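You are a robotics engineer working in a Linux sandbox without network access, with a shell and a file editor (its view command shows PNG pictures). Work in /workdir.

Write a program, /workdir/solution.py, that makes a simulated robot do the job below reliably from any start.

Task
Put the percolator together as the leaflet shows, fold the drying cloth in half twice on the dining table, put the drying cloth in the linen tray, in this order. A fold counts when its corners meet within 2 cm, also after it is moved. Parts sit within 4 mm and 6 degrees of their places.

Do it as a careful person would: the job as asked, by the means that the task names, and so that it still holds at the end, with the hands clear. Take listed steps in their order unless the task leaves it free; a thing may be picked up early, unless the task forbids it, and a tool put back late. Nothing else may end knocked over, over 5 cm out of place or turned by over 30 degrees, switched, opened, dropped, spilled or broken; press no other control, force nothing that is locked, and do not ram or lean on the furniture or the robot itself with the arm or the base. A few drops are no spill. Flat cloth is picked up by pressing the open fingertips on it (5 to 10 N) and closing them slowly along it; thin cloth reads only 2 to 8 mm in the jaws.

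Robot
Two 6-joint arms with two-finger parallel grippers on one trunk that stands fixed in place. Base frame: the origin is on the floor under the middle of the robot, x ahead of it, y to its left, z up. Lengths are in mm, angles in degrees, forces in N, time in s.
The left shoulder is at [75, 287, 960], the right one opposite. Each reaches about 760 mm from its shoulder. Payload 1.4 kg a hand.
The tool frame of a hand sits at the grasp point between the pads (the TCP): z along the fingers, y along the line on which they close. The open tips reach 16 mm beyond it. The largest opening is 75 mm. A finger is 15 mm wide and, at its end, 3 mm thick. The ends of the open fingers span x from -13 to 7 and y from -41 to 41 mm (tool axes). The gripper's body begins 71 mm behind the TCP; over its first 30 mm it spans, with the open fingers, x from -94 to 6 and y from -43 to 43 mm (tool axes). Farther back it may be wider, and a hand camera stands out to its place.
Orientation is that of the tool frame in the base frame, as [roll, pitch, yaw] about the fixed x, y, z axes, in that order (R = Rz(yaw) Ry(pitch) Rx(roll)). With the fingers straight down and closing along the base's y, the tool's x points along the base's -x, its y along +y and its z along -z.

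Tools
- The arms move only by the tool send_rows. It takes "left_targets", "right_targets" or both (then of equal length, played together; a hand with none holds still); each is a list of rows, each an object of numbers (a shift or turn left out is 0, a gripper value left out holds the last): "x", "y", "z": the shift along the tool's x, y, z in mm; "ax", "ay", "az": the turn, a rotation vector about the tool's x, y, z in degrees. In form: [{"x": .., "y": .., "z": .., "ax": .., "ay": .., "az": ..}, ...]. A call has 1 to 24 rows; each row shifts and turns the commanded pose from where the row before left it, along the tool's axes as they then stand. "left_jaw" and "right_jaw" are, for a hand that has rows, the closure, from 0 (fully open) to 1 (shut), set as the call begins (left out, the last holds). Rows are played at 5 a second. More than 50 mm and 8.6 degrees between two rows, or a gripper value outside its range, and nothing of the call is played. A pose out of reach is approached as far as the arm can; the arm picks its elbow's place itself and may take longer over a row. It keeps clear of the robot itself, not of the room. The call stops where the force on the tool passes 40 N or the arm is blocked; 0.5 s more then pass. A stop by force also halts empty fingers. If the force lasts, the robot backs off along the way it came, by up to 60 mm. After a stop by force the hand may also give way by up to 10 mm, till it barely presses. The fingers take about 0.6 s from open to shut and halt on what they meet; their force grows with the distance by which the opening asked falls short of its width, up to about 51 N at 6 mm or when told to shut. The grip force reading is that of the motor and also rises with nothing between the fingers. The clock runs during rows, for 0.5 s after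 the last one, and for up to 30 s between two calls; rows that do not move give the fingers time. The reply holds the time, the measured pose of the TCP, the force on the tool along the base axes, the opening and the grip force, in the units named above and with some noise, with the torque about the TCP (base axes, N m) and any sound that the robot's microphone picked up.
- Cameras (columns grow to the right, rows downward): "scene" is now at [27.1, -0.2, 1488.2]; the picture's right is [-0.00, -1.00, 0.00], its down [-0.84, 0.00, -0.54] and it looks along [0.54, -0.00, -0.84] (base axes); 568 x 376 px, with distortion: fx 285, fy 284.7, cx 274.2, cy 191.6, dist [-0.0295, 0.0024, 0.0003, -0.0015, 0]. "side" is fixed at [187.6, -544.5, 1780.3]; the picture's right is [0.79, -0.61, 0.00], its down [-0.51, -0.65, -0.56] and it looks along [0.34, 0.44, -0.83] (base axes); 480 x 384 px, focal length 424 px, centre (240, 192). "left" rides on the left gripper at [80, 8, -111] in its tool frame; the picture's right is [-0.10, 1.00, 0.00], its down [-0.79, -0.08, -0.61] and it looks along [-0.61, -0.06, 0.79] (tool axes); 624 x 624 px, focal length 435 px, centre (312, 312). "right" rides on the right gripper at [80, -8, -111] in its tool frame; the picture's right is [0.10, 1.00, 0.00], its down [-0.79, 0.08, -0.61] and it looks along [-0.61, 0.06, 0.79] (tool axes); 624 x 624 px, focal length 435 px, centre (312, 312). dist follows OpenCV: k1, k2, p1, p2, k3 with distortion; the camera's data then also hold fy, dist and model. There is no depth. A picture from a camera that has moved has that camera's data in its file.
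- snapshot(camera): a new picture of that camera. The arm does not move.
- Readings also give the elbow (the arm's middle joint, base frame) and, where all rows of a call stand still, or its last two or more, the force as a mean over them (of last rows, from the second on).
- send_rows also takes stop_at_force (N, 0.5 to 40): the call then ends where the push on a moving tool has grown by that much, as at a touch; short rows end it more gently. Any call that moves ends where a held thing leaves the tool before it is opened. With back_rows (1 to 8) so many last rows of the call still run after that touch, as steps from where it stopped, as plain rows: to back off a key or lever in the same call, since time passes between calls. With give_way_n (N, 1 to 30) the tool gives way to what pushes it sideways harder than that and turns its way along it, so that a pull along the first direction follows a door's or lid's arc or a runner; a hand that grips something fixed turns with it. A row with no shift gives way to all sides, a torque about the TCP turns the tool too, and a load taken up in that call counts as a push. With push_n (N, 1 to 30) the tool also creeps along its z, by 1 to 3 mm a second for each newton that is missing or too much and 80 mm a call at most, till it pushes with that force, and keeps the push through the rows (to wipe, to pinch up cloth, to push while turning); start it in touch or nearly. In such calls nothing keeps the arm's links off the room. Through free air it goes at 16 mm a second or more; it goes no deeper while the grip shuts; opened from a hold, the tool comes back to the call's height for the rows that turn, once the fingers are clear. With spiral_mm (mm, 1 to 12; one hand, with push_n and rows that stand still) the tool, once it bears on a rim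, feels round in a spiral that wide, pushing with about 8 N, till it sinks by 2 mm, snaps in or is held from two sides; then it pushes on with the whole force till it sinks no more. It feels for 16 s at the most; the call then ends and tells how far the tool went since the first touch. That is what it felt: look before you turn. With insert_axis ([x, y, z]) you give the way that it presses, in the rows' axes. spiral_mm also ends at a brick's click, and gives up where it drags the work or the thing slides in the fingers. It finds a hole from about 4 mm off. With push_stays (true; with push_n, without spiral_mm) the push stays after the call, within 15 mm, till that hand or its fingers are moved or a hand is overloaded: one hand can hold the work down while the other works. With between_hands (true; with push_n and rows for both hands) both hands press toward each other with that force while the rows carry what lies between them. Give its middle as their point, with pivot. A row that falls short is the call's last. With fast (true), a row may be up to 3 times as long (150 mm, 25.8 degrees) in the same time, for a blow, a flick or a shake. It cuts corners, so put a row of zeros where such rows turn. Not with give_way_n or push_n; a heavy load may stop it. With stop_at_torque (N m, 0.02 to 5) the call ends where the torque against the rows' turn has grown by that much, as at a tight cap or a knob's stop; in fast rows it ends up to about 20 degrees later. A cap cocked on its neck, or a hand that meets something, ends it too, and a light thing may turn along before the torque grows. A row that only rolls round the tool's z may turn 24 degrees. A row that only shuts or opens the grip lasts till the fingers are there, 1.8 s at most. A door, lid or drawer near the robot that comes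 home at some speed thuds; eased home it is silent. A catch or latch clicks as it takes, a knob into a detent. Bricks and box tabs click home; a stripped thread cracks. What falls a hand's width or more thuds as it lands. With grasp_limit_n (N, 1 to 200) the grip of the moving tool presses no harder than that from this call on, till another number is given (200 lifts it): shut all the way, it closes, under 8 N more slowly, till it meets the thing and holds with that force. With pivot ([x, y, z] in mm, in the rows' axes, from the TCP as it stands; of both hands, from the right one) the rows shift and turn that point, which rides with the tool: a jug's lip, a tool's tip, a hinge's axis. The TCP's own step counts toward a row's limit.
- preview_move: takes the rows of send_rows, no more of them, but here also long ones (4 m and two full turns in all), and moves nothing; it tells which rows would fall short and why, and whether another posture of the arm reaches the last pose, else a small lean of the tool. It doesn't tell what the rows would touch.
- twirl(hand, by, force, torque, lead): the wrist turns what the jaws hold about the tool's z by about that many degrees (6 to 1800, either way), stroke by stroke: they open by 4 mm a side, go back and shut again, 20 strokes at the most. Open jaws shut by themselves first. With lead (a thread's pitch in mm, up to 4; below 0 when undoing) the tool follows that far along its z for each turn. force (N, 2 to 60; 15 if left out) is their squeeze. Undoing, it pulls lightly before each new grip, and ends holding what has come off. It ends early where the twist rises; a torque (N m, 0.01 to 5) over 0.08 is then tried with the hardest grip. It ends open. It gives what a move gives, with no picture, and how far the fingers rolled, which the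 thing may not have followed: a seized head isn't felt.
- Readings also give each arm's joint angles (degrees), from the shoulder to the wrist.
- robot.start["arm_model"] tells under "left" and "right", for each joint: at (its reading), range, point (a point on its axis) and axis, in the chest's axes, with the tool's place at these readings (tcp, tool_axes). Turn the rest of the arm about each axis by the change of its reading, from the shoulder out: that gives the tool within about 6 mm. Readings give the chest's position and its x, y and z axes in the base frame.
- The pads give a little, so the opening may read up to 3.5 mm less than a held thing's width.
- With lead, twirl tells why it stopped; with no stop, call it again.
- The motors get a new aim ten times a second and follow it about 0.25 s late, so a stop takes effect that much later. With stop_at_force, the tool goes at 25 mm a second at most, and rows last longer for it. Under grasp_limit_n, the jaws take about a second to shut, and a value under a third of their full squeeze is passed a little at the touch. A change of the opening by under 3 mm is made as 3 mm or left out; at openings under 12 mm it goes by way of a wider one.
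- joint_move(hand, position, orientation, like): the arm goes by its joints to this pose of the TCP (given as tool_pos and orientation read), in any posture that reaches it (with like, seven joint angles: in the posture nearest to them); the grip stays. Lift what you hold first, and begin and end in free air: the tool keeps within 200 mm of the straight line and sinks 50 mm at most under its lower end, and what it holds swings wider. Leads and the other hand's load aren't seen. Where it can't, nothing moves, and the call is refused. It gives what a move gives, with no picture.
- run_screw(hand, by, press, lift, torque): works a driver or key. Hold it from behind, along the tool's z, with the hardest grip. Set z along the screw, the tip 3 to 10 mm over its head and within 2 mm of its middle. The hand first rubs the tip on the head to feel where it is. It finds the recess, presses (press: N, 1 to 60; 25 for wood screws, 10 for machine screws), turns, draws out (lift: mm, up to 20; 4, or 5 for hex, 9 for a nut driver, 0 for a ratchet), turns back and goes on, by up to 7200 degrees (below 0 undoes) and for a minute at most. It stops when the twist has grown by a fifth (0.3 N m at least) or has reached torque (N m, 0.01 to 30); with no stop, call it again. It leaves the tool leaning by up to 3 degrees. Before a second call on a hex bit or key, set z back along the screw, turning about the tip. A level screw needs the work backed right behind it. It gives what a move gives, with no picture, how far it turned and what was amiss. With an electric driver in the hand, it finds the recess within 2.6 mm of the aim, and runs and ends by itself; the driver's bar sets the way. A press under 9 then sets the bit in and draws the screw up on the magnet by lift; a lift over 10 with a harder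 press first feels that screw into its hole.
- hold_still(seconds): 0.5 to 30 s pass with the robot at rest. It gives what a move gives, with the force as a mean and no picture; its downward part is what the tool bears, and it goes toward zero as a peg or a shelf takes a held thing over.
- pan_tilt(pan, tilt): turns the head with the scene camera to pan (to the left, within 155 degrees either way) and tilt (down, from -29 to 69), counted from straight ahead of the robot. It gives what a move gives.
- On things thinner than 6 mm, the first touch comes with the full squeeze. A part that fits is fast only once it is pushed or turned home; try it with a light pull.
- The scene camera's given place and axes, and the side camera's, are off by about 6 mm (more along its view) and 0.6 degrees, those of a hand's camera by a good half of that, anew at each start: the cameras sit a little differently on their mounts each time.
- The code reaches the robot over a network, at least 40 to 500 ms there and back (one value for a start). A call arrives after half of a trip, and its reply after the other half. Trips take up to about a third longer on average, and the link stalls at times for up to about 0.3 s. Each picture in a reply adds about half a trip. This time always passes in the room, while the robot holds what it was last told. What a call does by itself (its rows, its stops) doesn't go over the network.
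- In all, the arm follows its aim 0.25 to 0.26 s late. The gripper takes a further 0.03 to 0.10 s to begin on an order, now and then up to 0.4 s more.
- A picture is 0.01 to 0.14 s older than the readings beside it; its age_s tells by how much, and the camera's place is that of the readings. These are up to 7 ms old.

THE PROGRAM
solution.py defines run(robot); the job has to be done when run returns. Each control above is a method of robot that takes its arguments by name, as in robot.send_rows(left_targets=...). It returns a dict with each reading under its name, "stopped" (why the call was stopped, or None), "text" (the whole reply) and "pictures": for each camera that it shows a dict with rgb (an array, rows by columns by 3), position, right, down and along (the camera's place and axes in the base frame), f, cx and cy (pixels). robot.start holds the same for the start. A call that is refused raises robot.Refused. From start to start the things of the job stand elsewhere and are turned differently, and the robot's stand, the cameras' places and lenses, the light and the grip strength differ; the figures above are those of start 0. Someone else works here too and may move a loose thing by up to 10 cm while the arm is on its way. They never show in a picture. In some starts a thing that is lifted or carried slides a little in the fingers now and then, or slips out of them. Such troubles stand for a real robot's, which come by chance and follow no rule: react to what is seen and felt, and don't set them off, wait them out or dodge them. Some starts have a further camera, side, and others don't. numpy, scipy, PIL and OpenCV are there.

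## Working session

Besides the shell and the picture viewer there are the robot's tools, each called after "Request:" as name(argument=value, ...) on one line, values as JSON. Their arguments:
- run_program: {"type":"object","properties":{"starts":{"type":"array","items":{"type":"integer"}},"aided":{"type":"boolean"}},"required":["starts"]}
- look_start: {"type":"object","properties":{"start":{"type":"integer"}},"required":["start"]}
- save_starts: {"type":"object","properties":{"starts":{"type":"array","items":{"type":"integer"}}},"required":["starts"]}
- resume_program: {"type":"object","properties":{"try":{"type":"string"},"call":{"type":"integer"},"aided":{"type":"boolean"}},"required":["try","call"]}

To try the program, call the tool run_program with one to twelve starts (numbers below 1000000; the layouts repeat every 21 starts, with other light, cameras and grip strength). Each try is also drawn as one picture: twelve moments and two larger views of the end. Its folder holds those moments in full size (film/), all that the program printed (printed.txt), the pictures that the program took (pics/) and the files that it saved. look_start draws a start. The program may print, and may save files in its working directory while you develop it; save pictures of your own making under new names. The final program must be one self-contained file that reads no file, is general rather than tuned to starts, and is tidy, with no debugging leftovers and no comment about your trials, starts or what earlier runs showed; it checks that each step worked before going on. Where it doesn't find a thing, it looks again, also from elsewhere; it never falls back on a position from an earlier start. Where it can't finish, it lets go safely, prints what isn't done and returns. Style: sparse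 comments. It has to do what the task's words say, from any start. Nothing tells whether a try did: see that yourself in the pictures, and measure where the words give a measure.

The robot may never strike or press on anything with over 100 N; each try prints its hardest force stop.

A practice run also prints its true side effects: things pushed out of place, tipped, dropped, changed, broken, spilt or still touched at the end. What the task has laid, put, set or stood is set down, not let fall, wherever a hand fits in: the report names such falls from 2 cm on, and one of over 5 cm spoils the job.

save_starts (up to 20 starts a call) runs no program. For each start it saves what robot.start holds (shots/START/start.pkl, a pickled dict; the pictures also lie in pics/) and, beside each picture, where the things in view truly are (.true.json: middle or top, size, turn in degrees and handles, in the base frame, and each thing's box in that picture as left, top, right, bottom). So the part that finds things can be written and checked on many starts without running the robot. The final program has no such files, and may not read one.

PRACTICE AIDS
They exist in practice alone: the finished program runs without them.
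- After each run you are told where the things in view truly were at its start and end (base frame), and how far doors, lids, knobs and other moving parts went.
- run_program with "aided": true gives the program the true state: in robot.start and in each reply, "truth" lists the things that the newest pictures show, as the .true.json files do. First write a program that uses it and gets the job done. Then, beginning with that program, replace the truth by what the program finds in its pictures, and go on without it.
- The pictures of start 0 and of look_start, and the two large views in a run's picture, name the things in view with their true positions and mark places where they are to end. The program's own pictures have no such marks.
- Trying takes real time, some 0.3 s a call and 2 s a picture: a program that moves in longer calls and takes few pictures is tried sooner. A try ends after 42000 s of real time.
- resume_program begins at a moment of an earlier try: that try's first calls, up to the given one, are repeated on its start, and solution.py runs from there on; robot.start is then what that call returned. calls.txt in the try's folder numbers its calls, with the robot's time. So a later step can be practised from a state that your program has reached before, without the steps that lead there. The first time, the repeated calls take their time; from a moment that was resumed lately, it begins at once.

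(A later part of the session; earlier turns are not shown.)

Request:
run_program(starts=[0,1,2,3,4,7,11,19], aided=true)

```text
start 0: the program ran to its end; ended at 80 s after 62 calls; force stops 0; side effects: none; picture: runs/005_start0/film.png
truly, at the start (base frame, mm): coffee pot middle [544.0, -252.0, 807.0], turned 20.0 degrees; pump stem middle [502.0, -402.0, 815.0], turned -65.0 degrees; copper spring middle [732.0, -223.0, 760.0], turned 150.0 degrees; coffee filter cup middle [314.0, -327.0, 770.0], turned -10.0 degrees; spreader plate middle [393.0, -233.0, 757.0], turned -92.0 degrees; coffee pot lid middle [647.0, -412.0, 773.0], turned -112.0 degrees; amber knob middle [399.0, -338.0, 765.0], turned 63.0 degrees; drying cloth middle [493.0, 45.0, 751.0], its own corners [[339.0, -155.0, 751.0], [619.0, -165.0, 751.0], [641.0, 237.0, 751.0], [359.0, 247.0, 751.0]], 100% lying open; dining table top [571.0, 30.0, 750.0], turned -90.0 degrees; linen tray top [539.0, 421.0, 757.0], turned -98.0 degrees
truly, at the end (base frame, mm): coffee pot middle [544.0, -252.0, 807.0], turned 20.0 degrees; pump stem middle [502.0, -402.0, 815.0], turned -65.0 degrees; copper spring middle [732.0, -223.0, 760.0], turned 150.0 degrees; coffee filter cup middle [314.0, -327.0, 770.0], turned -10.0 degrees; spreader plate middle [393.0, -233.0, 757.0], turned -92.0 degrees; coffee pot lid middle [647.0, -412.0, 773.0], turned -112.0 degrees; amber knob middle [399.0, -338.0, 765.0], turned 63.0 degrees; drying cloth middle [493.0, 45.0, 751.0], its own corners [[339.0, -155.0, 751.0], [619.0, -165.0, 751.0], [641.0, 237.0, 751.0], [359.0, 247.0, 751.0]], 100% lying open; dining table top [571.0, 30.0, 750.0], turned -90.0 degrees; linen tray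 top [539.0, 421.0, 757.0], turned -98.0 degrees; linen tray middle [539.0, 421.0, 765.0], turned -98.0 degrees
96.08  944.83] err [-2.02 -0.22  0.97] [-0.07  0.25 -0.42] F [-1.7, 0.4, -0.9] None q [-15.6, 20.8, 0.0, 87.3, 53.6, 82.4, -13.3] t 42.8 []
right to [ 420.53 -323.92  965.59] err [-0.03  0.22 -1.29] [-0.12  0.21 -0.11] F [1.7, -0.7, 0.5] None q [-0.8, 2.2, 0.0, 108.3, 40.5, 101.8, 21.1] t 44.9 []
right to [ 462.82 -356.22  975.68] err [ 0.18 -0.48 -0.38] [-0.1   0.14 -0.27] F [-2.3, 0.1, -0.3] None q [-4.9, 29.5, 0.0, 67.7, 72.5, 90.0, -30.7] t 47.9 []
right to [ 403.23 -354.67  971.04] err [ 0.57  1.07 -0.64] [-0.03  0.23  0.11] F [1.0, -0.2, 0.5] None q [-7.5, 8.3, 0.0, 97.7, 54.8, 91.3, -6.0] t 50.1 []
right to [ 498.95 -195.55  928.71] err [-0.85 -1.65  1.79] [ 0.35 -0.27 -0.4 ] F [-3.1, -0.1, -0.7] None q [15.1, 28.8, 0.0, 80.1, 48.6, 93.4, -6.3] t 52.5 []
right to [ 417.17 -395.96  954.36] err [ 0.53 -0.84 -0.56] [-0.41 -0.25  0.13] F [2.1, -0.8, 0.6] None q [-15.5, 22.0, 0.0, 83.3, 64.9, 93.7, 17.1] t 55.2 []
right to [ 433.5  -292.7   934.87] err [0.   0.7  0.63] [ 0.08  0.32 -0.13] F [2.2, 0.2, -1.1] None q [-1.3, 3.5, 0.0, 114.5, 30.9, 92.3, 32.4] t 57.2 []
right to [ 406.21 -326.44  990.38] err [-0.91  0.84 -0.08] [ 0.01 -0.05 -0.09] F [-2.7, 0.7, -1.4] None q [-5.1, 16.1, 0.0, 82.9, 70.3, 89.3, 4.1] t 59.7 []
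right to [ 386.81 -194.62  953.78] err [-0.31  0.32 -2.68] [-0.    0.49  0.15] F [0.6, 0.5, 1.4] None q [19.9, 5.7, 0.0, 105.4, 48.4, 99.8, 22.9] t 61.9 []
right to [ 522.35 -363.31  965.68] err [ 0.25 -1.09 -0.38] [-0.16 -0.28 -0.28] F [-2.3, -0.3, -0.2] None q [-12.2, 43.2, 0.0, 48.4, 73.4, 77.6, -1.3] t 64.5 []
right to [ 501.11 -207.96  992.1 ] err [1.29 2.46 0.3 ] [ 0.25  0.07 -0.26] F [2.6, 0.8, 0.8] None q [14.3, 43.5, 0.0, 40.8, 82.6, 92.7, -13.2] t 67.0 []
right to [ 333.9  -290.76  952.88] err [ 2.4   0.26 -1.18] [-0.21  0.31  0.03] F [1.9, -0.3, 0.5] None q [-9.3, -11.7, 0.0, 124.2, 43.2, 72.1, 4.0] t 69.7 []
right to [ 333.12 -166.16  952.15] err [1.38 0.46 0.35] [-0.04 -0.08 -0.11] F [-1.8, -0.6, -1.1] None q [26.9, 6.4, 0.0, 103.1, 59.7, 97.2, 22.0] t 71.9 []
right to [ 428.89 -282.93  973.01] err [ 0.41 -0.37 -1.21] [-0.21  0.01 -0.27] F [1.5, 0.7, 1.3] None q [-1.4, 4.1, 0.0, 104.5, 43.8, 72.9, -34.1] t 74.3 []
right to [ 500.35 -339.87  945.91] err [ 0.25  1.37 -0.81] [ 0.22 -0.26 -0.02] F [-3.3, 0.1, -0.9] None q [-1.6, 44.8, 0.0, 49.6, 81.4, 88.1, -45.5] t 76.6 []
right to [ 262.15 -302.68  971.84] err [-0.45 -0.92  1.86] [ 0.02 -0.11  0.23] F [0.5, -0.7, 0.7] None q [3.8, -31.1, 0.0, 129.8, 57.0, 87.2, -34.7] t 79.5 []

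start 1: the program ran to its end; ended at 71 s after 62 calls; force stops 0; side effects: none; picture: runs/005_start1/film.png
truly, at the start (base frame, mm): coffee pot middle [507.0, -254.0, 807.0], turned 1.0 degrees; pump stem middle [470.0, -411.0, 815.0], turned -105.0 degrees; copper spring middle [635.0, -153.0, 760.0], turned -149.0 degrees; coffee filter cup middle [356.0, -335.0, 770.0], turned -121.0 degrees; spreader plate middle [315.0, -232.0, 757.0], turned -161.0 degrees; coffee pot lid middle [706.0, -316.0, 773.0], turned -22.0 degrees; amber knob middle [565.0, -398.0, 765.0], turned -72.0 degrees; drying cloth middle [446.0, 39.0, 751.0], its own corners [[295.0, -163.0, 751.0], [576.0, -169.0, 751.0], [591.0, 233.0, 751.0], [309.0, 239.0, 751.0]], 100% lying open; dining table top [571.0, 30.0, 750.0], turned -90.0 degrees; linen tray top [465.0, 404.0, 757.0], turned -74.0 degrees
truly, at the end (base frame, mm): coffee pot middle [507.0, -254.0, 807.0], turned 1.0 degrees; pump stem middle [470.0, -411.0, 815.0], turned -105.0 degrees; copper spring middle [635.0, -153.0, 760.0], turned -149.0 degrees; coffee filter cup middle [356.0, -335.0, 770.0], turned -121.0 degrees; spreader plate middle [315.0, -232.0, 757.0], turned -161.0 degrees; coffee pot lid middle [706.0, -316.0, 773.0], turned -22.0 degrees; amber knob middle [565.0, -398.0, 765.0], turned -72.0 degrees; drying cloth middle [446.0, 39.0, 751.0], its own corners [[295.0, -163.0, 751.0], [576.0, -169.0, 751.0], [591.0, 233.0, 751.0], [309.0, 239.0, 751.0]], 100% lying open; dining table top [571.0, 30.0, 750.0], turned -90.0 degrees; linen tray top [465.0, 404.0, 757.0], turned -74.0 degrees; linen tray middle [465.0, 404.0, 765.0], turned -74.0 degrees
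0.78] err [-0.64  0.19  0.02] [-0.25 -0.13 -0.02] F [-2.1, 0.9, -0.6] None q [-13.6, 11.7, 0.0, 95.3, 64.3, 89.0, 15.2] t 38.0 []
right to [ 428.03 -398.08  944.83] err [-1.63  1.08 -0.03] [ 0.03  0.35 -0.3 ] F [-0.4, 0.3, -0.1] None q [-16.6, 16.3, 0.0, 93.6, 51.9, 82.3, -13.4] t 39.9 []
right to [ 264.   -217.9   987.34] err [ 0.7   1.2  -0.84] [-0.07  0.08  0.09] F [0.0, -0.5, -0.5] None q [18.4, -4.5, 0.0, 107.1, 75.2, 91.0, 23.2] t 42.4 []
right to [ 401.21 -325.92  965.59] err [-1.21  0.52  0.01] [ 0.14 -0.03  0.24] F [-1.8, 0.3, -0.5] None q [-1.3, -2.4, 0.0, 112.6, 40.6, 101.4, 21.0] t 44.5 []
right to [ 439.42 -358.22  975.68] err [-0.42  0.02 -0.08] [-0.1  -0.31 -0.22] F [-1.1, 0.2, -0.3] None q [-5.4, 23.1, 0.0, 77.0, 69.2, 90.0, -30.5] t 47.0 []
right to [ 385.58 -356.67  971.04] err [ 0.82  0.97 -0.94] [-0.12  0.24  0.2 ] F [1.2, 0.4, 1.6] None q [-8.2, 4.6, 0.0, 101.9, 54.2, 91.3, -5.9] t 48.9 []
right to [ 553.72 -270.74  945.91] err [ 0.28 -0.16 -2.81] [-0.03  0.15 -0.09] F [-3.1, -0.1, -1.9] None q [4.1, 54.7, 0.0, 32.0, 78.8, 94.4, 8.3] t 51.0 []
right to [ 472.07 -197.55  928.71] err [ 1.43  0.75 -0.91] [ 0.08  0.38 -0.38] F [2.0, 0.5, 0.6] None q [16.0, 24.1, 0.0, 87.6, 46.5, 93.6, -6.1] t 52.9 []
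right to [ 398.17 -397.96  954.36] err [ 0.03 -0.34  0.14] [-0.03 -0.02  0.08] F [-1.7, 0.6, -0.7] None q [-16.7, 18.0, 0.0, 88.6, 63.9, 93.4, 17.0] t 55.6 []
right to [ 412.93 -294.7   934.87] err [-0.53 -0.   -1.07] [0.28 0.29 0.22] F [0.5, 0.5, 0.8] None q [-2.1, -0.9, 0.0, 119.5, 30.3, 91.7, 31.8] t 57.3 []
right to [ 388.26 -328.44  990.38] err [-0.76  0.64 -0.18] [ 0.1  -0.06  0.01] F [-2.1, 0.2, -1.7] None q [-5.8, 12.0, 0.0, 88.1, 69.1, 89.1, 3.9] t 59.6 []
right to [ 393.1  -347.48  976.51] err [ 0.1  -0.02 -0.11] [ 0.21  0.09 -0.26] F [-1.7, 0.3, -0.8] None q [-4.1, 25.1, 0.0, 75.1, 82.2, 90.5, -30.2] t 61.7 []
right to [ 370.74 -196.62  953.78] err [-0.14  1.52 -1.58] [-0.12  0.2  -0.02] F [2.0, 0.2, 0.5] None q [20.8, 2.1, 0.0, 109.0, 48.1, 100.1, 23.2] t 63.8 []
right to [ 493.22 -365.31  965.68] err [-0.82  1.31  1.62] [-0.24 -0.16 -0.23] F [-3.0, 0.0, -1.2] None q [-13.0, 33.9, 0.0, 63.5, 67.8, 77.6, -1.5] t 66.1 []
right to [ 474.02 -209.96  992.1 ] err [ 0.08 -0.14  0.9 ] [ 0.66 -0.27 -0.3 ] F [-2.4, 0.2, -0.9] None q [14.5, 32.7, 0.0, 58.6, 75.2, 92.3, -13.3] t 68.2 []
right to [ 322.92 -292.76  952.88] err [ 1.48  0.26 -0.28] [-0.32  0.24 -0.06] F [0.3, -0.9, 0.5] None q [-10.2, -14.5, 0.0, 126.1, 44.1, 72.0, 3.5] t 70.5 []

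start 2: the program ran to its end; ended at 64 s after 62 calls; force stops 0; side effects: none; picture: runs/005_start2/film.png
truly, at the start (base frame, mm): coffee pot middle [456.0, -267.0, 807.0], turned -1.0 degrees; pump stem middle [338.0, -400.0, 815.0], turned 165.0 degrees; copper spring middle [645.0, -360.0, 760.0], turned 36.0 degrees; coffee filter cup middle [234.0, -426.0, 770.0], turned -76.0 degrees; spreader plate middle [266.0, -219.0, 757.0], turned 1.0 degrees; coffee pot lid middle [470.0, -401.0, 773.0], turned -155.0 degrees; amber knob middle [236.0, -337.0, 765.0], turned 2.0 degrees; drying cloth middle [375.0, 41.0, 751.0], its own corners [[226.0, -164.0, 751.0], [508.0, -166.0, 751.0], [517.0, 237.0, 751.0], [235.0, 239.0, 751.0]], 100% lying open; dining table top [471.0, 30.0, 750.0], turned -90.0 degrees; linen tray top [417.0, 411.0, 757.0], turned -99.0 degrees; leaflet middle [666.0, 38.0, 883.0], turned -87.0 degrees
truly, at the end (base frame, mm): coffee pot middle [456.0, -267.0, 807.0], turned -1.0 degrees; pump stem middle [338.0, -400.0, 815.0], turned 165.0 degrees; copper spring middle [645.0, -360.0, 760.0], turned 36.0 degrees; coffee filter cup middle [234.0, -426.0, 770.0], turned -76.0 degrees; spreader plate middle [266.0, -219.0, 757.0], turned 1.0 degrees; coffee pot lid middle [470.0, -401.0, 773.0], turned -155.0 degrees; amber knob middle [236.0, -337.0, 765.0], turned 2.0 degrees; drying cloth middle [375.0, 41.0, 751.0], its own corners [[226.0, -164.0, 751.0], [508.0, -166.0, 751.0], [517.0, 237.0, 751.0], [235.0, 239.0, 751.0]], 100% lying open; dining table top [471.0, 30.0, 750.0], turned -90.0 degrees; linen tray top [417.0, 411.0, 757.0], turned -99.0 degrees; linen tray middle [417.0, 411.0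, 765.0], turned -99.0 degrees
70.43] err [ 0.3  -0.18  1.07] [-0.14  0.1  -0.42] F [-1.1, 0.1, -0.3] None q [28.2, -17.0, 0.0, 122.4, 51.6, 98.9, -18.1] t 34.1 []
right to [ 352.26 -374.29  960.78] err [-2.06  0.39 -1.58] [-0.04 -0.14  0.06] F [-1.6, 0.2, -1.7] None q [-17.2, 7.3, 0.0, 100.8, 63.2, 88.7, 14.8] t 36.9 []
right to [ 455.78 -275.38  988.38] err [-1.28  1.78  1.02] [ 0.24 -0.08  0.  ] F [-2.9, -0.1, -0.4] None q [5.2, 33.7, 0.0, 57.9, 82.2, 94.2, 3.3] t 38.6 []
right to [ 397.46 -411.08  944.83] err [ 0.54 -0.72 -0.53] [ 0.04  0.25 -0.3 ] F [2.1, 0.0, 0.3] None q [-20.3, 11.2, 0.0, 100.2, 50.5, 82.2, -13.6] t 40.1 []
right to [ 230.08 -355.28  976.39] err [ 2.12  0.38 -0.09] [ 0.33 -0.18  0.45] F [0.7, -1.6, 0.5] None q [-23.9, -7.5, 0.0, 113.4, 77.8, 86.9, 14.1] t 42.1 []
right to [ 342.74 -344.13  991.34] err [-0.24  0.13  1.66] [ 0.25 -0.16 -0.26] F [0.6, -0.9, 0.1] None q [-0.7, 12.6, 0.0, 88.6, 83.7, 91.6, -53.5] t 45.2 []
right to [ 257.54 -230.9   987.34] err [1.16 0.9  0.46] [ 0.18  0.45 -0.06] F [0.6, 0.1, -0.1] None q [15.3, -6.5, 0.0, 108.6, 76.0, 90.7, 22.8] t 47.5 []
right to [ 374.58 -338.92  965.59] err [-0.98  1.72  3.21] [ 0.17 -0.16  0.5 ] F [-0.3, 1.4, 0.2] None q [-3.6, -8.2, 0.0, 117.2, 41.7, 101.5, 21.2] t 49.3 []
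right to [ 407.17 -371.22  975.68] err [-1.57  0.82 -0.18] [ 0.08 -0.   -0.21] F [-1.1, 0.2, -1.2] None q [-8.0, 16.2, 0.0, 86.3, 67.0, 89.9, -30.2] t 51.4 []
right to [ 361.24 -369.67  971.04] err [ 0.36  1.37 -0.44] [0.08 0.13 0.32] F [0.9, 0.6, 0.7] None q [-11.3, -0.2, 0.0, 106.8, 54.1, 91.1, -5.9] t 53.0 []
right to [ 504.67 -283.74  945.91] err [-1.17 -0.36 -0.51] [0.07 0.14 0.04] F [-0.9, -0.1, -1.5] None q [2.8, 35.5, 0.0, 64.9, 64.9, 94.2, 8.2] t 54.7 []
right to [ 421.71 -351.82  956.23] err [ 1.49  0.12 -1.63] [-0.22  0.17 -0.37] F [2.1, -0.7, 0.9] None q [-7.0, 28.3, 0.0, 74.5, 74.1, 90.2, -8.4] t 56.0 []
right to [ 377.86 -444.9   945.71] err [ 2.04  0.9  -1.61] [-0.14  0.58 -0.25] F [0.4, 0.2, -0.3] None q [-25.7, 10.7, 0.0, 100.5, 51.7, 81.2, -21.7] t 57.4 []
right to [ 477.48 -431.87  932.81] err [-1.18  1.27 -0.01] [ 0.3  -0.05 -0.18] F [-2.1, 1.6, -0.2] None q [-14.7, 29.8, 0.0, 77.4, 56.2, 89.2, -31.3] t 58.7 []
right to [ 431.95 -313.34  956.74] err [-0.15 -0.96 -2.34] [ 0.02  0.17 -0.19] F [2.7, -0.2, 0.8] None q [-7.8, 29.2, 0.0, 73.8, 78.0, 89.7, 52.8] t 61.4 []
right to [ 433.18 -366.83  946.59] err [-0.58  1.13 -0.99] [-0.23  0.25 -0.06] F [2.3, -1.1, -0.3] None q [-15.8, 5.9, 0.0, 109.7, 33.7, 76.8, -0.3] t 63.8 []

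start 3: the program ran to its end; ended at 73 s after 62 calls; force stops 0; side effects: none; picture: runs/005_start3/film.png
truly, at the start (base frame, mm): coffee pot middle [438.0, -211.0, 807.0], turned -1.0 degrees; pump stem middle [419.0, -343.0, 815.0], turned 17.0 degrees; copper spring middle [367.0, -132.0, 760.0], turned 58.0 degrees; coffee filter cup middle [307.0, -347.0, 770.0], turned -134.0 degrees; spreader plate middle [263.0, -163.0, 757.0], turned 56.0 degrees; coffee pot lid middle [620.0, -271.0, 773.0], turned -24.0 degrees; amber knob middle [297.0, -271.0, 765.0], turned -108.0 degrees; drying cloth middle [425.0, 91.0, 751.0], its own corners [[276.0, -114.0, 751.0], [558.0, -116.0, 751.0], [567.0, 287.0, 751.0], [285.0, 289.0, 751.0]], 100% lying open; dining table top [521.0, 80.0, 750.0], turned -90.0 degrees; linen tray top [541.0, 474.0, 757.0], turned -89.0 degrees
truly, at the end (base frame, mm): coffee pot middle [438.0, -211.0, 807.0], turned -1.0 degrees; pump stem middle [419.0, -343.0, 815.0], turned 17.0 degrees; copper spring middle [367.0, -132.0, 760.0], turned 58.0 degrees; coffee filter cup middle [307.0, -347.0, 770.0], turned -134.0 degrees; spreader plate middle [263.0, -163.0, 757.0], turned 56.0 degrees; coffee pot lid middle [620.0, -271.0, 773.0], turned -24.0 degrees; amber knob middle [297.0, -271.0, 765.0], turned -108.0 degrees; drying cloth middle [425.0, 91.0, 751.0], its own corners [[276.0, -114.0, 751.0], [558.0, -116.0, 751.0], [567.0, 287.0, 751.0], [285.0, 289.0, 751.0]], 100% lying open; dining table top [521.0, 80.0, 750.0], turned -90.0 degrees; linen tray top [541.0, 474.0, 757.0], turned -89.0 degrees; linen tray middle [541.0, 474.0, 765.0], turned -89.0 degrees; leaflet middle [714.0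, 36.0, 883.0], turned -88.0 degrees
o [ 292.88 -160.82  970.43] err [ 1.42 -1.08  0.47] [ 0.1  -0.08 -0.49] F [1.4, 0.9, 1.0] None q [38.7, -12.7, 0.0, 119.5, 49.8, 98.5, -19.0] t 38.6 []
right to [ 344.21 -318.29  960.78] err [-0.51 -0.61 -0.78] [ 0.06  0.04 -0.02] F [-2.4, 0.5, -0.8] None q [-6.9, 4.1, 0.0, 104.1, 63.3, 88.6, 14.7] t 41.7 []
right to [ 441.44 -219.38  988.38] err [-0.34 -1.42  3.02] [ 0.16 -0.06 -0.18] F [-2.9, -1.8, -1.3] None q [13.2, 32.1, 0.0, 60.1, 81.7, 94.3, 3.1] t 43.5 []
right to [ 386.67 -355.08  944.83] err [0.23 1.48 0.57] [ 0.01  0.15 -0.35] F [2.3, 0.7, -0.2] None q [-11.4, 5.7, 0.0, 106.2, 49.7, 82.3, -13.4] t 45.3 []
right to [ 229.46 -299.28  976.39] err [0.14 1.98 2.11] [ 0.05 -0.05 -0.18] F [1.9, 0.3, 2.0] None q [-5.6, -10.2, 0.0, 115.1, 78.6, 87.2, 14.8] t 47.4 []
right to [ 335.27 -288.13  991.34] err [-0.07  0.33  0.06] [ 0.45  0.02 -0.52] F [-1.4, -0.3, 0.1] None q [10.7, 10.3, 0.0, 91.7, 82.9, 91.4, -53.1] t 50.6 []
right to [ 255.25 -174.9   987.34] err [ 0.35  0.3  -0.04] [0.09 0.28 0.07] F [1.2, -0.2, 0.6] None q [29.0, -1.9, 0.0, 104.4, 75.3, 90.8, 23.1] t 53.2 []
right to [ 365.18 -282.92  965.59] err [0.82 1.62 1.11] [0.26 0.06 0.05] F [2.5, -0.7, 0.5] None q [6.9, -10.0, 0.0, 119.1, 41.9, 101.8, 21.9] t 55.2 []
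right to [ 395.79 -315.22  975.68] err [-0.39 -0.18  0.02] [0.3  0.03 0.03] F [-0.3, 0.8, 0.1] None q [1.0, 12.4, 0.0, 91.1, 66.1, 89.6, -30.5] t 57.6 []
right to [ 352.65 -313.67  971.04] err [ 1.05  0.97 -0.84] [ 0.33  0.26 -0.03] F [0.6, 0.1, 0.2] None q [-1.1, -3.5, 0.0, 110.0, 54.3, 90.9, -5.7] t 59.5 []
right to [ 494.51 -307.02  947.49] err [ 0.89 -0.18  0.31] [ 0.04 -0.06  0.19] F [-2.1, 0.7, -0.3] None q [-5.1, 41.1, 0.0, 55.6, 79.1, 91.1, 51.8] t 62.1 []
right to [ 487.36 -227.74  945.91] err [ 0.34 -0.16 -2.11] [ 0.42  0.66 -0.46] F [0.0, -0.6, -0.2] None q [10.2, 33.4, 0.0, 68.7, 63.8, 93.9, 8.7] t 64.7 []
right to [ 409.44 -295.82  956.23] err [ 1.06  1.52 -0.93] [-0.18  0.35 -0.3 ] F [0.2, -0.1, 1.0] None q [2.0, 24.6, 0.0, 79.8, 72.8, 90.2, -8.2] t 66.4 []
right to [ 368.26 -388.9   945.71] err [ 1.44  0.9  -1.11] [-0.09  0.16 -0.03] F [1.1, -0.9, 0.9] None q [-17.6, 4.2, 0.0, 107.8, 50.7, 80.9, -22.1] t 68.0 []
right to [ 461.82 -375.87  932.81] err [0.98 0.87 1.29] [ 0.17  0.04 -0.44] F [-3.0, 0.8, -0.2] None q [-7.7, 23.6, 0.0, 86.2, 53.6, 89.3, -30.9] t 69.6 []
right to [ 419.06 -257.34  956.74] err [ 2.24 -0.36 -0.24] [-0.03  0.03 -0.22] F [1.0, -0.7, -0.8] None q [1.0, 26.9, 0.0, 76.6, 77.3, 89.8, 52.9] t 72.6 []

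start 4: the program ran to its end; ended at 66 s after 62 calls; force stops 0; side effects: none; picture: runs/005_start4/film.png
truly, at the start (base frame, mm): coffee pot middle [443.0, -278.0, 807.0], turned 8.0 degrees; pump stem middle [507.0, -398.0, 815.0], turned -179.0 degrees; copper spring middle [290.0, -318.0, 760.0], turned 38.0 degrees; coffee filter cup middle [314.0, -401.0, 770.0], turned -95.0 degrees; spreader plate middle [288.0, -234.0, 757.0], turned 104.0 degrees; coffee pot lid middle [664.0, -326.0, 773.0], turned -96.0 degrees; amber knob middle [641.0, -231.0, 765.0], turned 152.0 degrees; drying cloth middle [458.0, 44.0, 751.0], its own corners [[315.0, -164.0, 751.0], [595.0, -158.0, 751.0], [595.0, 243.0, 751.0], [314.0, 239.0, 751.0]], 100% lying open; dining table top [521.0, 30.0, 750.0], turned -90.0 degrees; linen tray top [436.0, 393.0, 757.0], turned -105.0 degrees; linen tray middle [436.0, 393.0, 765.0], turned -105.0 degrees
truly, at the end (base frame, mm): coffee pot middle [443.0, -278.0, 807.0], turned 8.0 degrees; pump stem middle [507.0, -398.0, 815.0], turned -179.0 degrees; copper spring middle [290.0, -318.0, 760.0], turned 38.0 degrees; coffee filter cup middle [314.0, -401.0, 770.0], turned -95.0 degrees; spreader plate middle [288.0, -234.0, 757.0], turned 104.0 degrees; coffee pot lid middle [664.0, -326.0, 773.0], turned -96.0 degrees; amber knob middle [641.0, -231.0, 765.0], turned 152.0 degrees; drying cloth middle [458.0, 44.0, 751.0], its own corners [[315.0, -164.0, 751.0], [595.0, -158.0, 751.0], [595.0, 243.0, 751.0], [314.0, 239.0, 751.0]], 100% lying open; dining table top [521.0, 30.0, 750.0], turned -90.0 degrees; linen tray top [436.0, 393.0, 757.0], turned -105.0 degrees; linen tray middle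 [436.0, 393.0, 765.0], turned -105.0 degrees
.78] err [-0.15  0.59  0.52] [-0.43  0.    0.22] F [-1.1, 0.8, -1.0] None q [-19.1, 7.0, 0.0, 100.6, 63.7, 89.2, 15.0] t 34.9 []
right to [ 445.42 -286.38  988.38] err [-2.72 -1.52 -1.88] [ 0.24 -0.29 -0.06] F [-2.0, -0.2, -0.6] None q [3.2, 29.7, 0.0, 64.9, 79.1, 94.2, 2.9] t 36.7 []
right to [ 389.67 -422.08  944.83] err [ 1.23 -1.82 -3.33] [-0.42  0.31 -0.17] F [2.5, -0.7, 1.0] None q [-22.2, 10.6, 0.0, 101.5, 49.6, 82.7, -13.8] t 38.2 []
right to [ 229.63 -366.28  976.39] err [ 4.37 -1.62 -3.59] [-0.17 -0.29  0.2 ] F [1.5, 0.8, 0.4] None q [-27.0, -6.6, 0.0, 113.2, 76.6, 87.4, 14.5] t 40.2 []
right to [ 337.35 -355.13  991.34] err [ 2.45 -0.37  0.46] [-0.1  -0.28 -0.17] F [1.2, -0.2, 0.3] None q [-2.9, 12.2, 0.0, 89.3, 83.2, 92.0, -53.4] t 43.4 []
right to [ 255.89 -241.9   987.34] err [-1.39  1.3  -2.64] [ 0.1  -0.15  0.2 ] F [2.0, 0.0, 0.3] None q [12.8, -8.5, 0.0, 111.0, 75.1, 90.9, 22.9] t 45.8 []
right to [ 367.79 -349.92  965.59] err [ 1.31 -0.78  1.21] [-0.26 -0.04  0.3 ] F [1.0, 0.1, 1.0] None q [-5.8, -8.7, 0.0, 118.1, 41.3, 102.0, 21.2] t 47.6 []
right to [ 398.95 -382.22  975.68] err [ 0.45  0.72 -0.08] [-0.17 -0.21  0.19] F [-2.0, 1.0, 0.2] None q [-9.8, 15.1, 0.0, 87.8, 66.5, 90.1, -30.4] t 49.9 []
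right to [ 355.04 -380.67  971.04] err [ 0.26  0.47 -0.74] [-0.04 -0.06  0.45] F [0.4, -0.3, 1.3] None q [-13.7, -1.1, 0.0, 107.8, 53.8, 91.1, -6.2] t 51.4 []
right to [ 499.45 -374.02  947.49] err [-0.85  1.52  0.81] [-0.43 -0.49  0.44] F [-2.1, 0.6, -0.9] None q [-13.3, 43.4, 0.0, 51.4, 80.4, 91.5, 52.0] t 53.8 []
right to [ 492.17 -294.74  945.91] err [-0.87  0.04 -1.31] [ 0.26  0.11 -0.11] F [1.3, -0.5, 0.5] None q [1.4, 32.2, 0.0, 70.6, 62.7, 94.2, 8.4] t 56.1 []
right to [ 412.85 -362.82  956.23] err [-2.75 -1.28 -0.63] [-0.31 -0.03  0.16] F [-1.0, -0.1, -1.6] None q [-9.1, 25.3, 0.0, 78.6, 72.8, 90.2, -9.1] t 57.6 []
right to [ 370.93 -455.9   945.71] err [-2.63 -1.6   0.89] [-0.27 -0.01 -0.26] F [1.8, -1.0, 0.9] None q [-28.7, 9.3, 0.0, 101.8, 51.5, 80.9, -22.5] t 58.9 []
right to [ 466.17 -442.87  932.81] err [-2.57 -0.23  2.49] [-0.23 -0.32  0.02] F [-2.7, 0.6, -1.0] None q [-16.7, 27.4, 0.0, 80.5, 55.1, 89.4, -31.8] t 60.2 []
right to [ 422.64 -324.34  956.74] err [-0.54 -1.66 -0.64] [-0.24  0.03  0.2 ] F [1.5, 0.1, 0.2] None q [-9.6, 26.9, 0.0, 76.8, 77.1, 89.9, 52.3] t 63.0 []
right to [ 423.82 -377.83  946.59] err [ 0.98  1.13 -0.09] [-0.17  0.13  0.21] F [2.2, -1.0, 0.6] None q [-17.7, 4.6, 0.0, 111.0, 33.7, 76.7, -0.5] t 65.6 []

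start 7: the program ran to its end; ended at 82 s after 62 calls; force stops 0; side effects: none; picture: runs/005_start7/film.png
truly, at the start (base frame, mm): coffee pot middle [507.0, -241.0, 807.0], turned 8.0 degrees; pump stem middle [419.0, -374.0, 815.0], turned -141.0 degrees; copper spring middle [511.0, -331.0, 760.0], turned -95.0 degrees; coffee filter cup middle [290.0, -418.0, 770.0], turned 31.0 degrees; spreader plate middle [337.0, -225.0, 757.0], turned -59.0 degrees; coffee pot lid middle [678.0, -346.0, 773.0], turned -96.0 degrees; amber knob middle [310.0, -342.0, 765.0], turned -154.0 degrees; drying cloth middle [425.0, 41.0, 751.0], its own corners [[276.0, -164.0, 751.0], [558.0, -166.0, 751.0], [567.0, 237.0, 751.0], [285.0, 239.0, 751.0]], 100% lying open; dining table top [521.0, 30.0, 750.0], turned -90.0 degrees; linen tray top [513.0, 429.0, 757.0], turned -82.0 degrees
truly, at the end (base frame, mm): coffee pot middle [507.0, -241.0, 807.0], turned 8.0 degrees; pump stem middle [419.0, -374.0, 815.0], turned -141.0 degrees; copper spring middle [511.0, -331.0, 760.0], turned -95.0 degrees; coffee filter cup middle [290.0, -418.0, 770.0], turned 31.0 degrees; spreader plate middle [337.0, -225.0, 757.0], turned -59.0 degrees; coffee pot lid middle [678.0, -346.0, 773.0], turned -96.0 degrees; amber knob middle [310.0, -342.0, 765.0], turned -154.0 degrees; drying cloth middle [425.0, 41.0, 751.0], its own corners [[276.0, -164.0, 751.0], [558.0, -166.0, 751.0], [567.0, 237.0, 751.0], [285.0, 239.0, 751.0]], 100% lying open; dining table top [521.0, 30.0, 750.0], turned -90.0 degrees; linen tray top [513.0, 429.0, 757.0], turned -82.0 degrees; linen tray middle [513.0, 429.0, 765.0], turned -82.0 degrees
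-348.29  960.78] err [-1.54 -1.21 -0.98] [-0.07 -0.23  0.11] F [-2.5, 0.4, -0.6] None q [-11.7, 11.1, 0.0, 96.2, 63.9, 88.7, 14.8] t 43.3 []
right to [ 428.03 -385.08  944.83] err [-0.23 -0.22  0.37] [-0.08  0.15 -0.24] F [-1.3, 1.1, -0.8] None q [-14.8, 15.7, 0.0, 94.3, 51.6, 82.4, -13.5] t 45.6 []
right to [ 264.   -204.9   987.34] err [-1.5   1.   -1.24] [0.03 0.17 0.12] F [-1.9, -0.3, 0.2] None q [21.6, -3.7, 0.0, 106.4, 75.2, 90.9, 23.3] t 48.4 []
right to [ 401.21 -312.92  965.59] err [-0.31  4.82  1.71] [ 0.14 -0.24  0.22] F [1.9, -1.1, 0.8] None q [1.7, -2.6, 0.0, 112.6, 40.7, 101.9, 21.8] t 51.0 []
right to [ 439.42 -345.22  975.68] err [-1.32  1.02 -0.28] [-0.09 -0.31 -0.15] F [-0.9, 0.9, -0.5] None q [-3.3, 22.5, 0.0, 77.9, 68.9, 90.0, -30.5] t 53.9 []
right to [ 385.58 -343.67  971.04] err [1.62 1.17 0.06] [-0.03 -0.07  0.5 ] F [0.5, -0.4, 0.5] None q [-6.1, 4.1, 0.0, 102.3, 54.1, 91.1, -6.3] t 56.3 []
right to [ 553.72 -257.74  945.91] err [-2.82 -0.26  0.59] [-0.03  0.35  0.01] F [2.9, 0.3, 0.3] None q [5.6, 54.5, 0.0, 31.6, 79.5, 94.3, 8.2] t 58.8 []
right to [ 472.07 -184.55  928.71] err [ 0.43  0.65 -0.31] [ 0.28 -0.3  -0.2 ] F [1.4, 0.2, 0.6] None q [17.7, 23.9, 0.0, 87.7, 45.9, 93.5, -6.2] t 61.0 []
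right to [ 398.17 -384.96  954.36] err [-0.17 -0.44  0.64] [-0.1  -0.33  0.25] F [-2.3, 0.5, -0.8] None q [-14.7, 16.9, 0.0, 89.9, 63.4, 93.4, 16.9] t 64.1 []
right to [ 412.93 -281.7   934.87] err [ 0.47  1.5  -0.67] [ 0.26 -0.31  0.19] F [1.7, -0.7, 0.4] None q [0.3, -1.0, 0.0, 119.8, 29.6, 91.9, 32.1] t 66.1 []
right to [ 388.26 -315.44  990.38] err [-1.76  0.34 -0.58] [ 0.37 -0.3   0.01] F [-1.6, -0.4, -0.9] None q [-3.8, 11.4, 0.0, 88.9, 68.7, 88.8, 3.7] t 68.7 []
right to [ 393.1  -334.48  976.51] err [-1.1   0.88  0.59] [ 0.44 -0.34 -0.26] F [-2.8, 0.3, -0.9] None q [-1.9, 23.9, 0.0, 76.5, 81.5, 90.2, -30.2] t 71.1 []
right to [ 370.74 -183.62  953.78] err [ 0.36  0.02 -0.08] [ 0.32 -0.12  0.45] F [2.1, 0.2, 1.2] None q [22.4, 2.6, 0.0, 108.3, 47.8, 99.5, 22.5] t 73.5 []
right to [ 493.22 -352.31  965.68] err [-0.12  0.21  0.22] [-0.04 -0.2   0.03] F [-2.5, 0.9, -1.3] None q [-11.5, 33.7, 0.0, 64.1, 67.5, 77.3, -1.8] t 76.3 []
right to [ 474.02 -196.96  992.1 ] err [-0.12 -0.24  0.5 ] [ 0.43 -0.62 -0.19] F [1.3, 0.2, 0.0] None q [16.3, 33.2, 0.0, 58.0, 75.0, 92.6, -13.5] t 78.7 []
right to [ 322.92 -279.76  952.88] err [ 0.98 -1.34 -1.08] [-0.28  0.01 -0.04] F [0.8, 0.5, 0.8] None q [-7.8, -14.6, 0.0, 126.3, 43.8, 71.7, 3.1] t 81.4 []

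start 11: the program ran to its end; ended at 82 s after 62 calls; force stops 0; side effects: none; picture: runs/005_start11/film.png
truly, at the start (base frame, mm): coffee pot middle [409.0, -320.0, 807.0], turned 5.0 degrees; pump stem middle [387.0, -435.0, 815.0], turned -87.0 degrees; copper spring middle [530.0, -322.0, 760.0], turned -108.0 degrees; coffee filter cup middle [260.0, -467.0, 770.0], turned -25.0 degrees; spreader plate middle [255.0, -256.0, 757.0], turned -78.0 degrees; coffee pot lid middle [578.0, -406.0, 773.0], turned -170.0 degrees; amber knob middle [251.0, -361.0, 765.0], turned -64.0 degrees; drying cloth middle [401.0, -11.0, 751.0], its own corners [[270.0, -227.0, 751.0], [551.0, -206.0, 751.0], [525.0, 196.0, 751.0], [245.0, 174.0, 751.0]], 100% lying open; dining table top [471.0, -20.0, 750.0], turned -90.0 degrees; linen tray top [441.0, 362.0, 757.0], turned -91.0 degrees; linen tray middle [441.0, 362.0, 765.0], turned -91.0 degrees
truly, at the end (base frame, mm): coffee pot middle [409.0, -320.0, 807.0], turned 5.0 degrees; pump stem middle [387.0, -435.0, 815.0], turned -87.0 degrees; copper spring middle [530.0, -322.0, 760.0], turned -108.0 degrees; coffee filter cup middle [260.0, -467.0, 770.0], turned -25.0 degrees; spreader plate middle [255.0, -256.0, 757.0], turned -78.0 degrees; coffee pot lid middle [578.0, -406.0, 773.0], turned -170.0 degrees; amber knob middle [251.0, -361.0, 765.0], turned -64.0 degrees; drying cloth middle [401.0, -11.0, 751.0], its own corners [[270.0, -227.0, 751.0], [551.0, -206.0, 751.0], [525.0, 196.0, 751.0], [245.0, 174.0, 751.0]], 100% lying open; dining table top [471.0, -20.0, 750.0], turned -90.0 degrees; linen tray top [441.0, 362.0, 757.0], turned -91.0 degrees; linen tray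 middle [441.0, 362.0, 765.0], turned -91.0 degrees
.38] [-0.42  0.19 -0.13] F [0.9, -1.0, 0.8] None q [-22.0, -19.6, 0.0, 126.7, 53.9, 76.3, -27.3] t 40.3 []
right to [ 291.62 -291.69  943.85] err [-1.02 -0.61  1.15] [-0.09 -0.05  0.28] F [1.1, -0.2, 0.5] None q [0.9, -23.0, 0.0, 131.8, 46.0, 88.0, -2.3] t 42.3 []
right to [ 347.07 -502.48  978.8 ] err [-1.57  0.78  0.5 ] [-0.23  0.07  0.5 ] F [-1.7, 2.3, -0.2] None q [-37.0, 27.6, 0.0, 70.4, 82.3, 89.9, 13.9] t 45.2 []
right to [ 353.71 -401.16  996.8 ] err [-0.61 -0.54  0.6 ] [-0.33  0.36 -0.04] F [0.6, -1.4, 1.2] None q [-26.6, -6.5, 0.0, 109.1, 51.3, 79.7, 14.4] t 47.4 []
right to [ 244.33 -305.49  973.8 ] err [-0.23 -0.11  0.5 ] [ 0.26 -0.18 -0.1 ] F [0.4, -0.8, 1.0] None q [6.0, -30.6, 0.0, 128.7, 60.9, 94.9, -14.2] t 50.3 []
right to [ 225.34 -277.35  929.64] err [-0.64 -1.55  0.26] [-0.3  -0.15 -0.42] F [0.5, -0.3, 0.6] None q [16.5, -22.6, 0.0, 133.4, 62.8, 88.8, -43.1] t 52.9 []
right to [ 316.3  -438.07  990.58] err [-0.9   0.97 -2.48] [-0.58 -0.04  0.12] F [-0.6, 1.2, -0.9] None q [-26.5, -6.7, 0.0, 108.9, 62.2, 79.4, -66.0] t 55.3 []
right to [ 359.56 -345.29  943.75] err [ 0.24 -1.11 -1.35] [-0.26 -0.46  0.07] F [-2.4, 0.2, -0.2] None q [-4.5, -1.8, 0.0, 115.0, 49.4, 87.4, -43.7] t 57.2 []
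right to [ 376.11 -485.07  943.26] err [-0.51  0.87 -0.56] [-0.05 -0.16  0.53] F [-1.1, 0.2, -0.4] None q [-27.5, 15.5, 0.0, 94.8, 54.2, 91.1, -18.9] t 60.0 []
right to [ 413.87 -458.31  993.45] err [-2.37  0.51 -0.05] [-0.27 -0.07  0.23] F [-3.7, 0.4, -1.5] None q [-23.5, 24.4, 0.0, 70.9, 73.3, 96.6, 19.1] t 62.3 []
right to [ 375.15 -385.51  927.77] err [-1.35  0.41 -0.27] [-0.38  0.15 -0.04] F [1.6, -1.6, -0.1] None q [-23.0, 2.3, 0.0, 115.8, 39.9, 74.5, -0.4] t 64.8 []
right to [ 307.98 -370.71  957.07] err [ 1.02 -0.39  0.33] [ 0.05 -0.37 -0.07] F [0.9, -0.4, 0.5] None q [-17.0, -19.4, 0.0, 127.4, 45.0, 81.5, -27.6] t 67.1 []
right to [ 269.15 -392.53  953.94] err [-1.25  1.13 -0.24] [ 0.07 -0.33  0.22] F [0.6, 0.8, -0.2] None q [-26.5, -12.9, 0.0, 121.1, 61.0, 96.6, 43.7] t 70.7 []
right to [ 315.62 -224.15  955.45] err [-0.02 -1.45 -0.85] [-0.37 -0.35 -0.28] F [0.2, -0.6, -0.3] None q [18.6, 4.7, 0.0, 105.0, 66.4, 90.8, -11.8] t 74.6 []
right to [ 289.41 -315.25  941.26] err [ 0.29 -0.15  0.24] [-0.27  0.    0.23] F [-0.1, 0.6, 0.2] None q [-10.5, -8.1, 0.0, 120.3, 60.7, 90.5, 39.9] t 78.2 []
right to [ 262.38 -347.45  927.89] err [ 0.02 -0.15  0.51] [-0.21 -0.1  -0.27] F [0.8, 0.3, 0.8] None q [-23.4, -18.3, 0.0, 131.8, 52.3, 71.5, -22.5] t 80.9 []

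start 19: the program ran to its end; ended at 74 s after 62 calls; force stops 0; side effects: none; picture: runs/005_start19/film.png
truly, at the start (base frame, mm): coffee pot middle [526.0, -344.0, 807.0], turned 17.0 degrees; pump stem middle [431.0, -492.0, 815.0], turned 76.0 degrees; copper spring middle [631.0, -187.0, 760.0], turned 167.0 degrees; coffee filter cup middle [322.0, -528.0, 770.0], turned -69.0 degrees; spreader plate middle [339.0, -305.0, 757.0], turned -98.0 degrees; coffee pot lid middle [626.0, -494.0, 773.0], turned -91.0 degrees; amber knob middle [329.0, -422.0, 765.0], turned -71.0 degrees; drying cloth middle [458.0, -64.0, 751.0], its own corners [[320.0, -275.0, 751.0], [601.0, -264.0, 751.0], [590.0, 139.0, 751.0], [309.0, 127.0, 751.0]], 100% lying open; dining table top [571.0, -70.0, 750.0], turned -90.0 degrees; linen tray top [527.0, 277.0, 757.0], turned -95.0 degrees; linen tray middle [527.0, 277.0, 765.0], turned -95.0 degrees
truly, at the end (base frame, mm): coffee pot middle [526.0, -344.0, 807.0], turned 17.0 degrees; pump stem middle [431.0, -492.0, 815.0], turned 76.0 degrees; copper spring middle [631.0, -187.0, 760.0], turned 167.0 degrees; coffee filter cup middle [322.0, -528.0, 770.0], turned -69.0 degrees; spreader plate middle [339.0, -305.0, 757.0], turned -98.0 degrees; coffee pot lid middle [626.0, -494.0, 773.0], turned -91.0 degrees; amber knob middle [329.0, -422.0, 765.0], turned -71.0 degrees; drying cloth middle [458.0, -64.0, 751.0], its own corners [[320.0, -275.0, 751.0], [601.0, -264.0, 751.0], [590.0, 139.0, 751.0], [309.0, 127.0, 751.0]], 100% lying open; dining table top [571.0, -70.0, 750.0], turned -90.0 degrees; linen tray top [527.0, 277.0, 757.0], turned -95.0 degrees; linen tray middle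 [527.0, 277.0, 765.0], turned -95.0 degrees
[-1.23 -0.42  2.67] [-0.29 -0.08 -0.16] F [-2.5, 1.1, -1.2] None q [-28.1, 25.6, 0.0, 80.3, 55.4, 82.4, -13.5] t 39.4 []
right to [ 411.13 -415.92  965.59] err [0.07 0.02 0.51] [ 0.07 -0.27  0.22] F [-0.7, 0.0, -0.4] None q [-15.6, 3.6, 0.0, 106.6, 40.4, 101.2, 20.7] t 41.3 []
right to [ 451.43 -448.22  975.68] err [-1.03 -0.78  1.02] [-0.19 -0.18 -0.21] F [-2.5, 0.5, -1.1] None q [-17.8, 32.1, 0.0, 63.3, 74.0, 90.0, -30.9] t 43.8 []
right to [ 394.64 -446.67  971.04] err [-0.14 -0.23 -1.74] [0.07 0.01 0.46] F [-0.7, 0.1, -0.1] None q [-22.5, 11.9, 0.0, 93.6, 55.0, 90.9, -6.7] t 45.8 []
right to [ 485.87 -287.55  928.71] err [-0.37 -1.45  1.09] [ 0.23 -0.04  0.01] F [-2.5, -0.9, -0.2] None q [3.5, 23.5, 0.0, 87.9, 46.3, 93.3, -6.7] t 48.0 []
right to [ 407.93 -487.96  954.36] err [ 1.27 -0.34  3.34] [-0.25 -0.22  0.11] F [-0.9, 1.2, -0.3] None q [-28.7, 28.3, 0.0, 73.3, 68.6, 93.5, 17.2] t 50.7 []
right to [ 423.49 -384.7   934.87] err [ 2.31  2.1  -0.67] [-0.14  0.18 -0.04] F [1.0, -1.8, -0.6] None q [-15.2, 3.8, 0.0, 114.6, 30.4, 92.7, 32.6] t 52.5 []
right to [ 397.48 -418.44  990.38] err [-1.58  1.84  3.22] [-0.13 -0.32  0.08] F [-2.3, 0.3, -0.8] None q [-20.0, 18.0, 0.0, 79.7, 71.2, 89.3, 4.1] t 54.5 []
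right to [ 235.56 -301.25  995.15] err [-0.96 -0.05  0.25] [ 0.   -0.19 -0.01] F [0.7, 0.0, 0.3] None q [-4.5, -32.6, 0.0, 124.6, 66.2, 82.4, -12.5] t 56.6 []
right to [ 252.91 -298.77  963.84] err [-0.91  0.47  0.46] [-0.09 -0.24 -0.3 ] F [0.3, -0.8, 0.5] None q [5.8, -21.7, 0.0, 125.0, 63.1, 90.6, -21.7] t 58.4 []
right to [ 378.99 -286.62  953.78] err [-1.59 -0.08 -0.48] [-0.04  0.01  0.02] F [-1.8, 0.3, -1.7] None q [4.5, -0.3, 0.0, 111.2, 48.0, 100.0, 23.0] t 61.1 []
right to [ 508.18 -455.31  965.68] err [-0.68 -3.09  0.82] [-0.28 -0.43 -0.47] F [-4.1, 1.6, -0.9] None q [-23.7, 46.1, 0.0, 43.0, 75.8, 77.5, -1.4] t 63.4 []
right to [ 487.93 -299.96  992.1 ] err [-2.23  0.26 -1.5 ] [-0.08  0.13 -0.04] F [-3.5, 0.4, -1.4] None q [2.6, 33.8, 0.0, 57.6, 75.7, 93.0, -13.4] t 65.6 []
right to [ 328.56 -382.76  952.88] err [-0.66 -2.14  1.22] [-0.16 -0.07 -0.03] F [1.3, -1.0, 1.6] None q [-28.9, -11.0, 0.0, 123.1, 43.2, 71.7, 3.6] t 68.2 []
right to [ 293.55 -365.52  986.48] err [ 0.25 -1.18  1.12] [-0.15 -0.54 -0.08] F [0.5, -0.7, 1.2] None q [-16.8, -21.3, 0.0, 121.1, 57.3, 77.6, -48.0] t 70.9 []
right to [ 327.82 -258.16  952.15] err [-1.02 -0.14 -0.75] [ 0.07 -0.4   0.16] F [-1.0, 0.1, -0.4] None q [9.8, -1.5, 0.0, 111.6, 58.8, 97.1, 21.7] t 73.2 []
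```

```bash
ls /workdir/runs
```

```text
003_start0
004_start0
005_start0
005_start1
005_start11
005_start19
005_start2
005_start3
005_start4
005_start7
```

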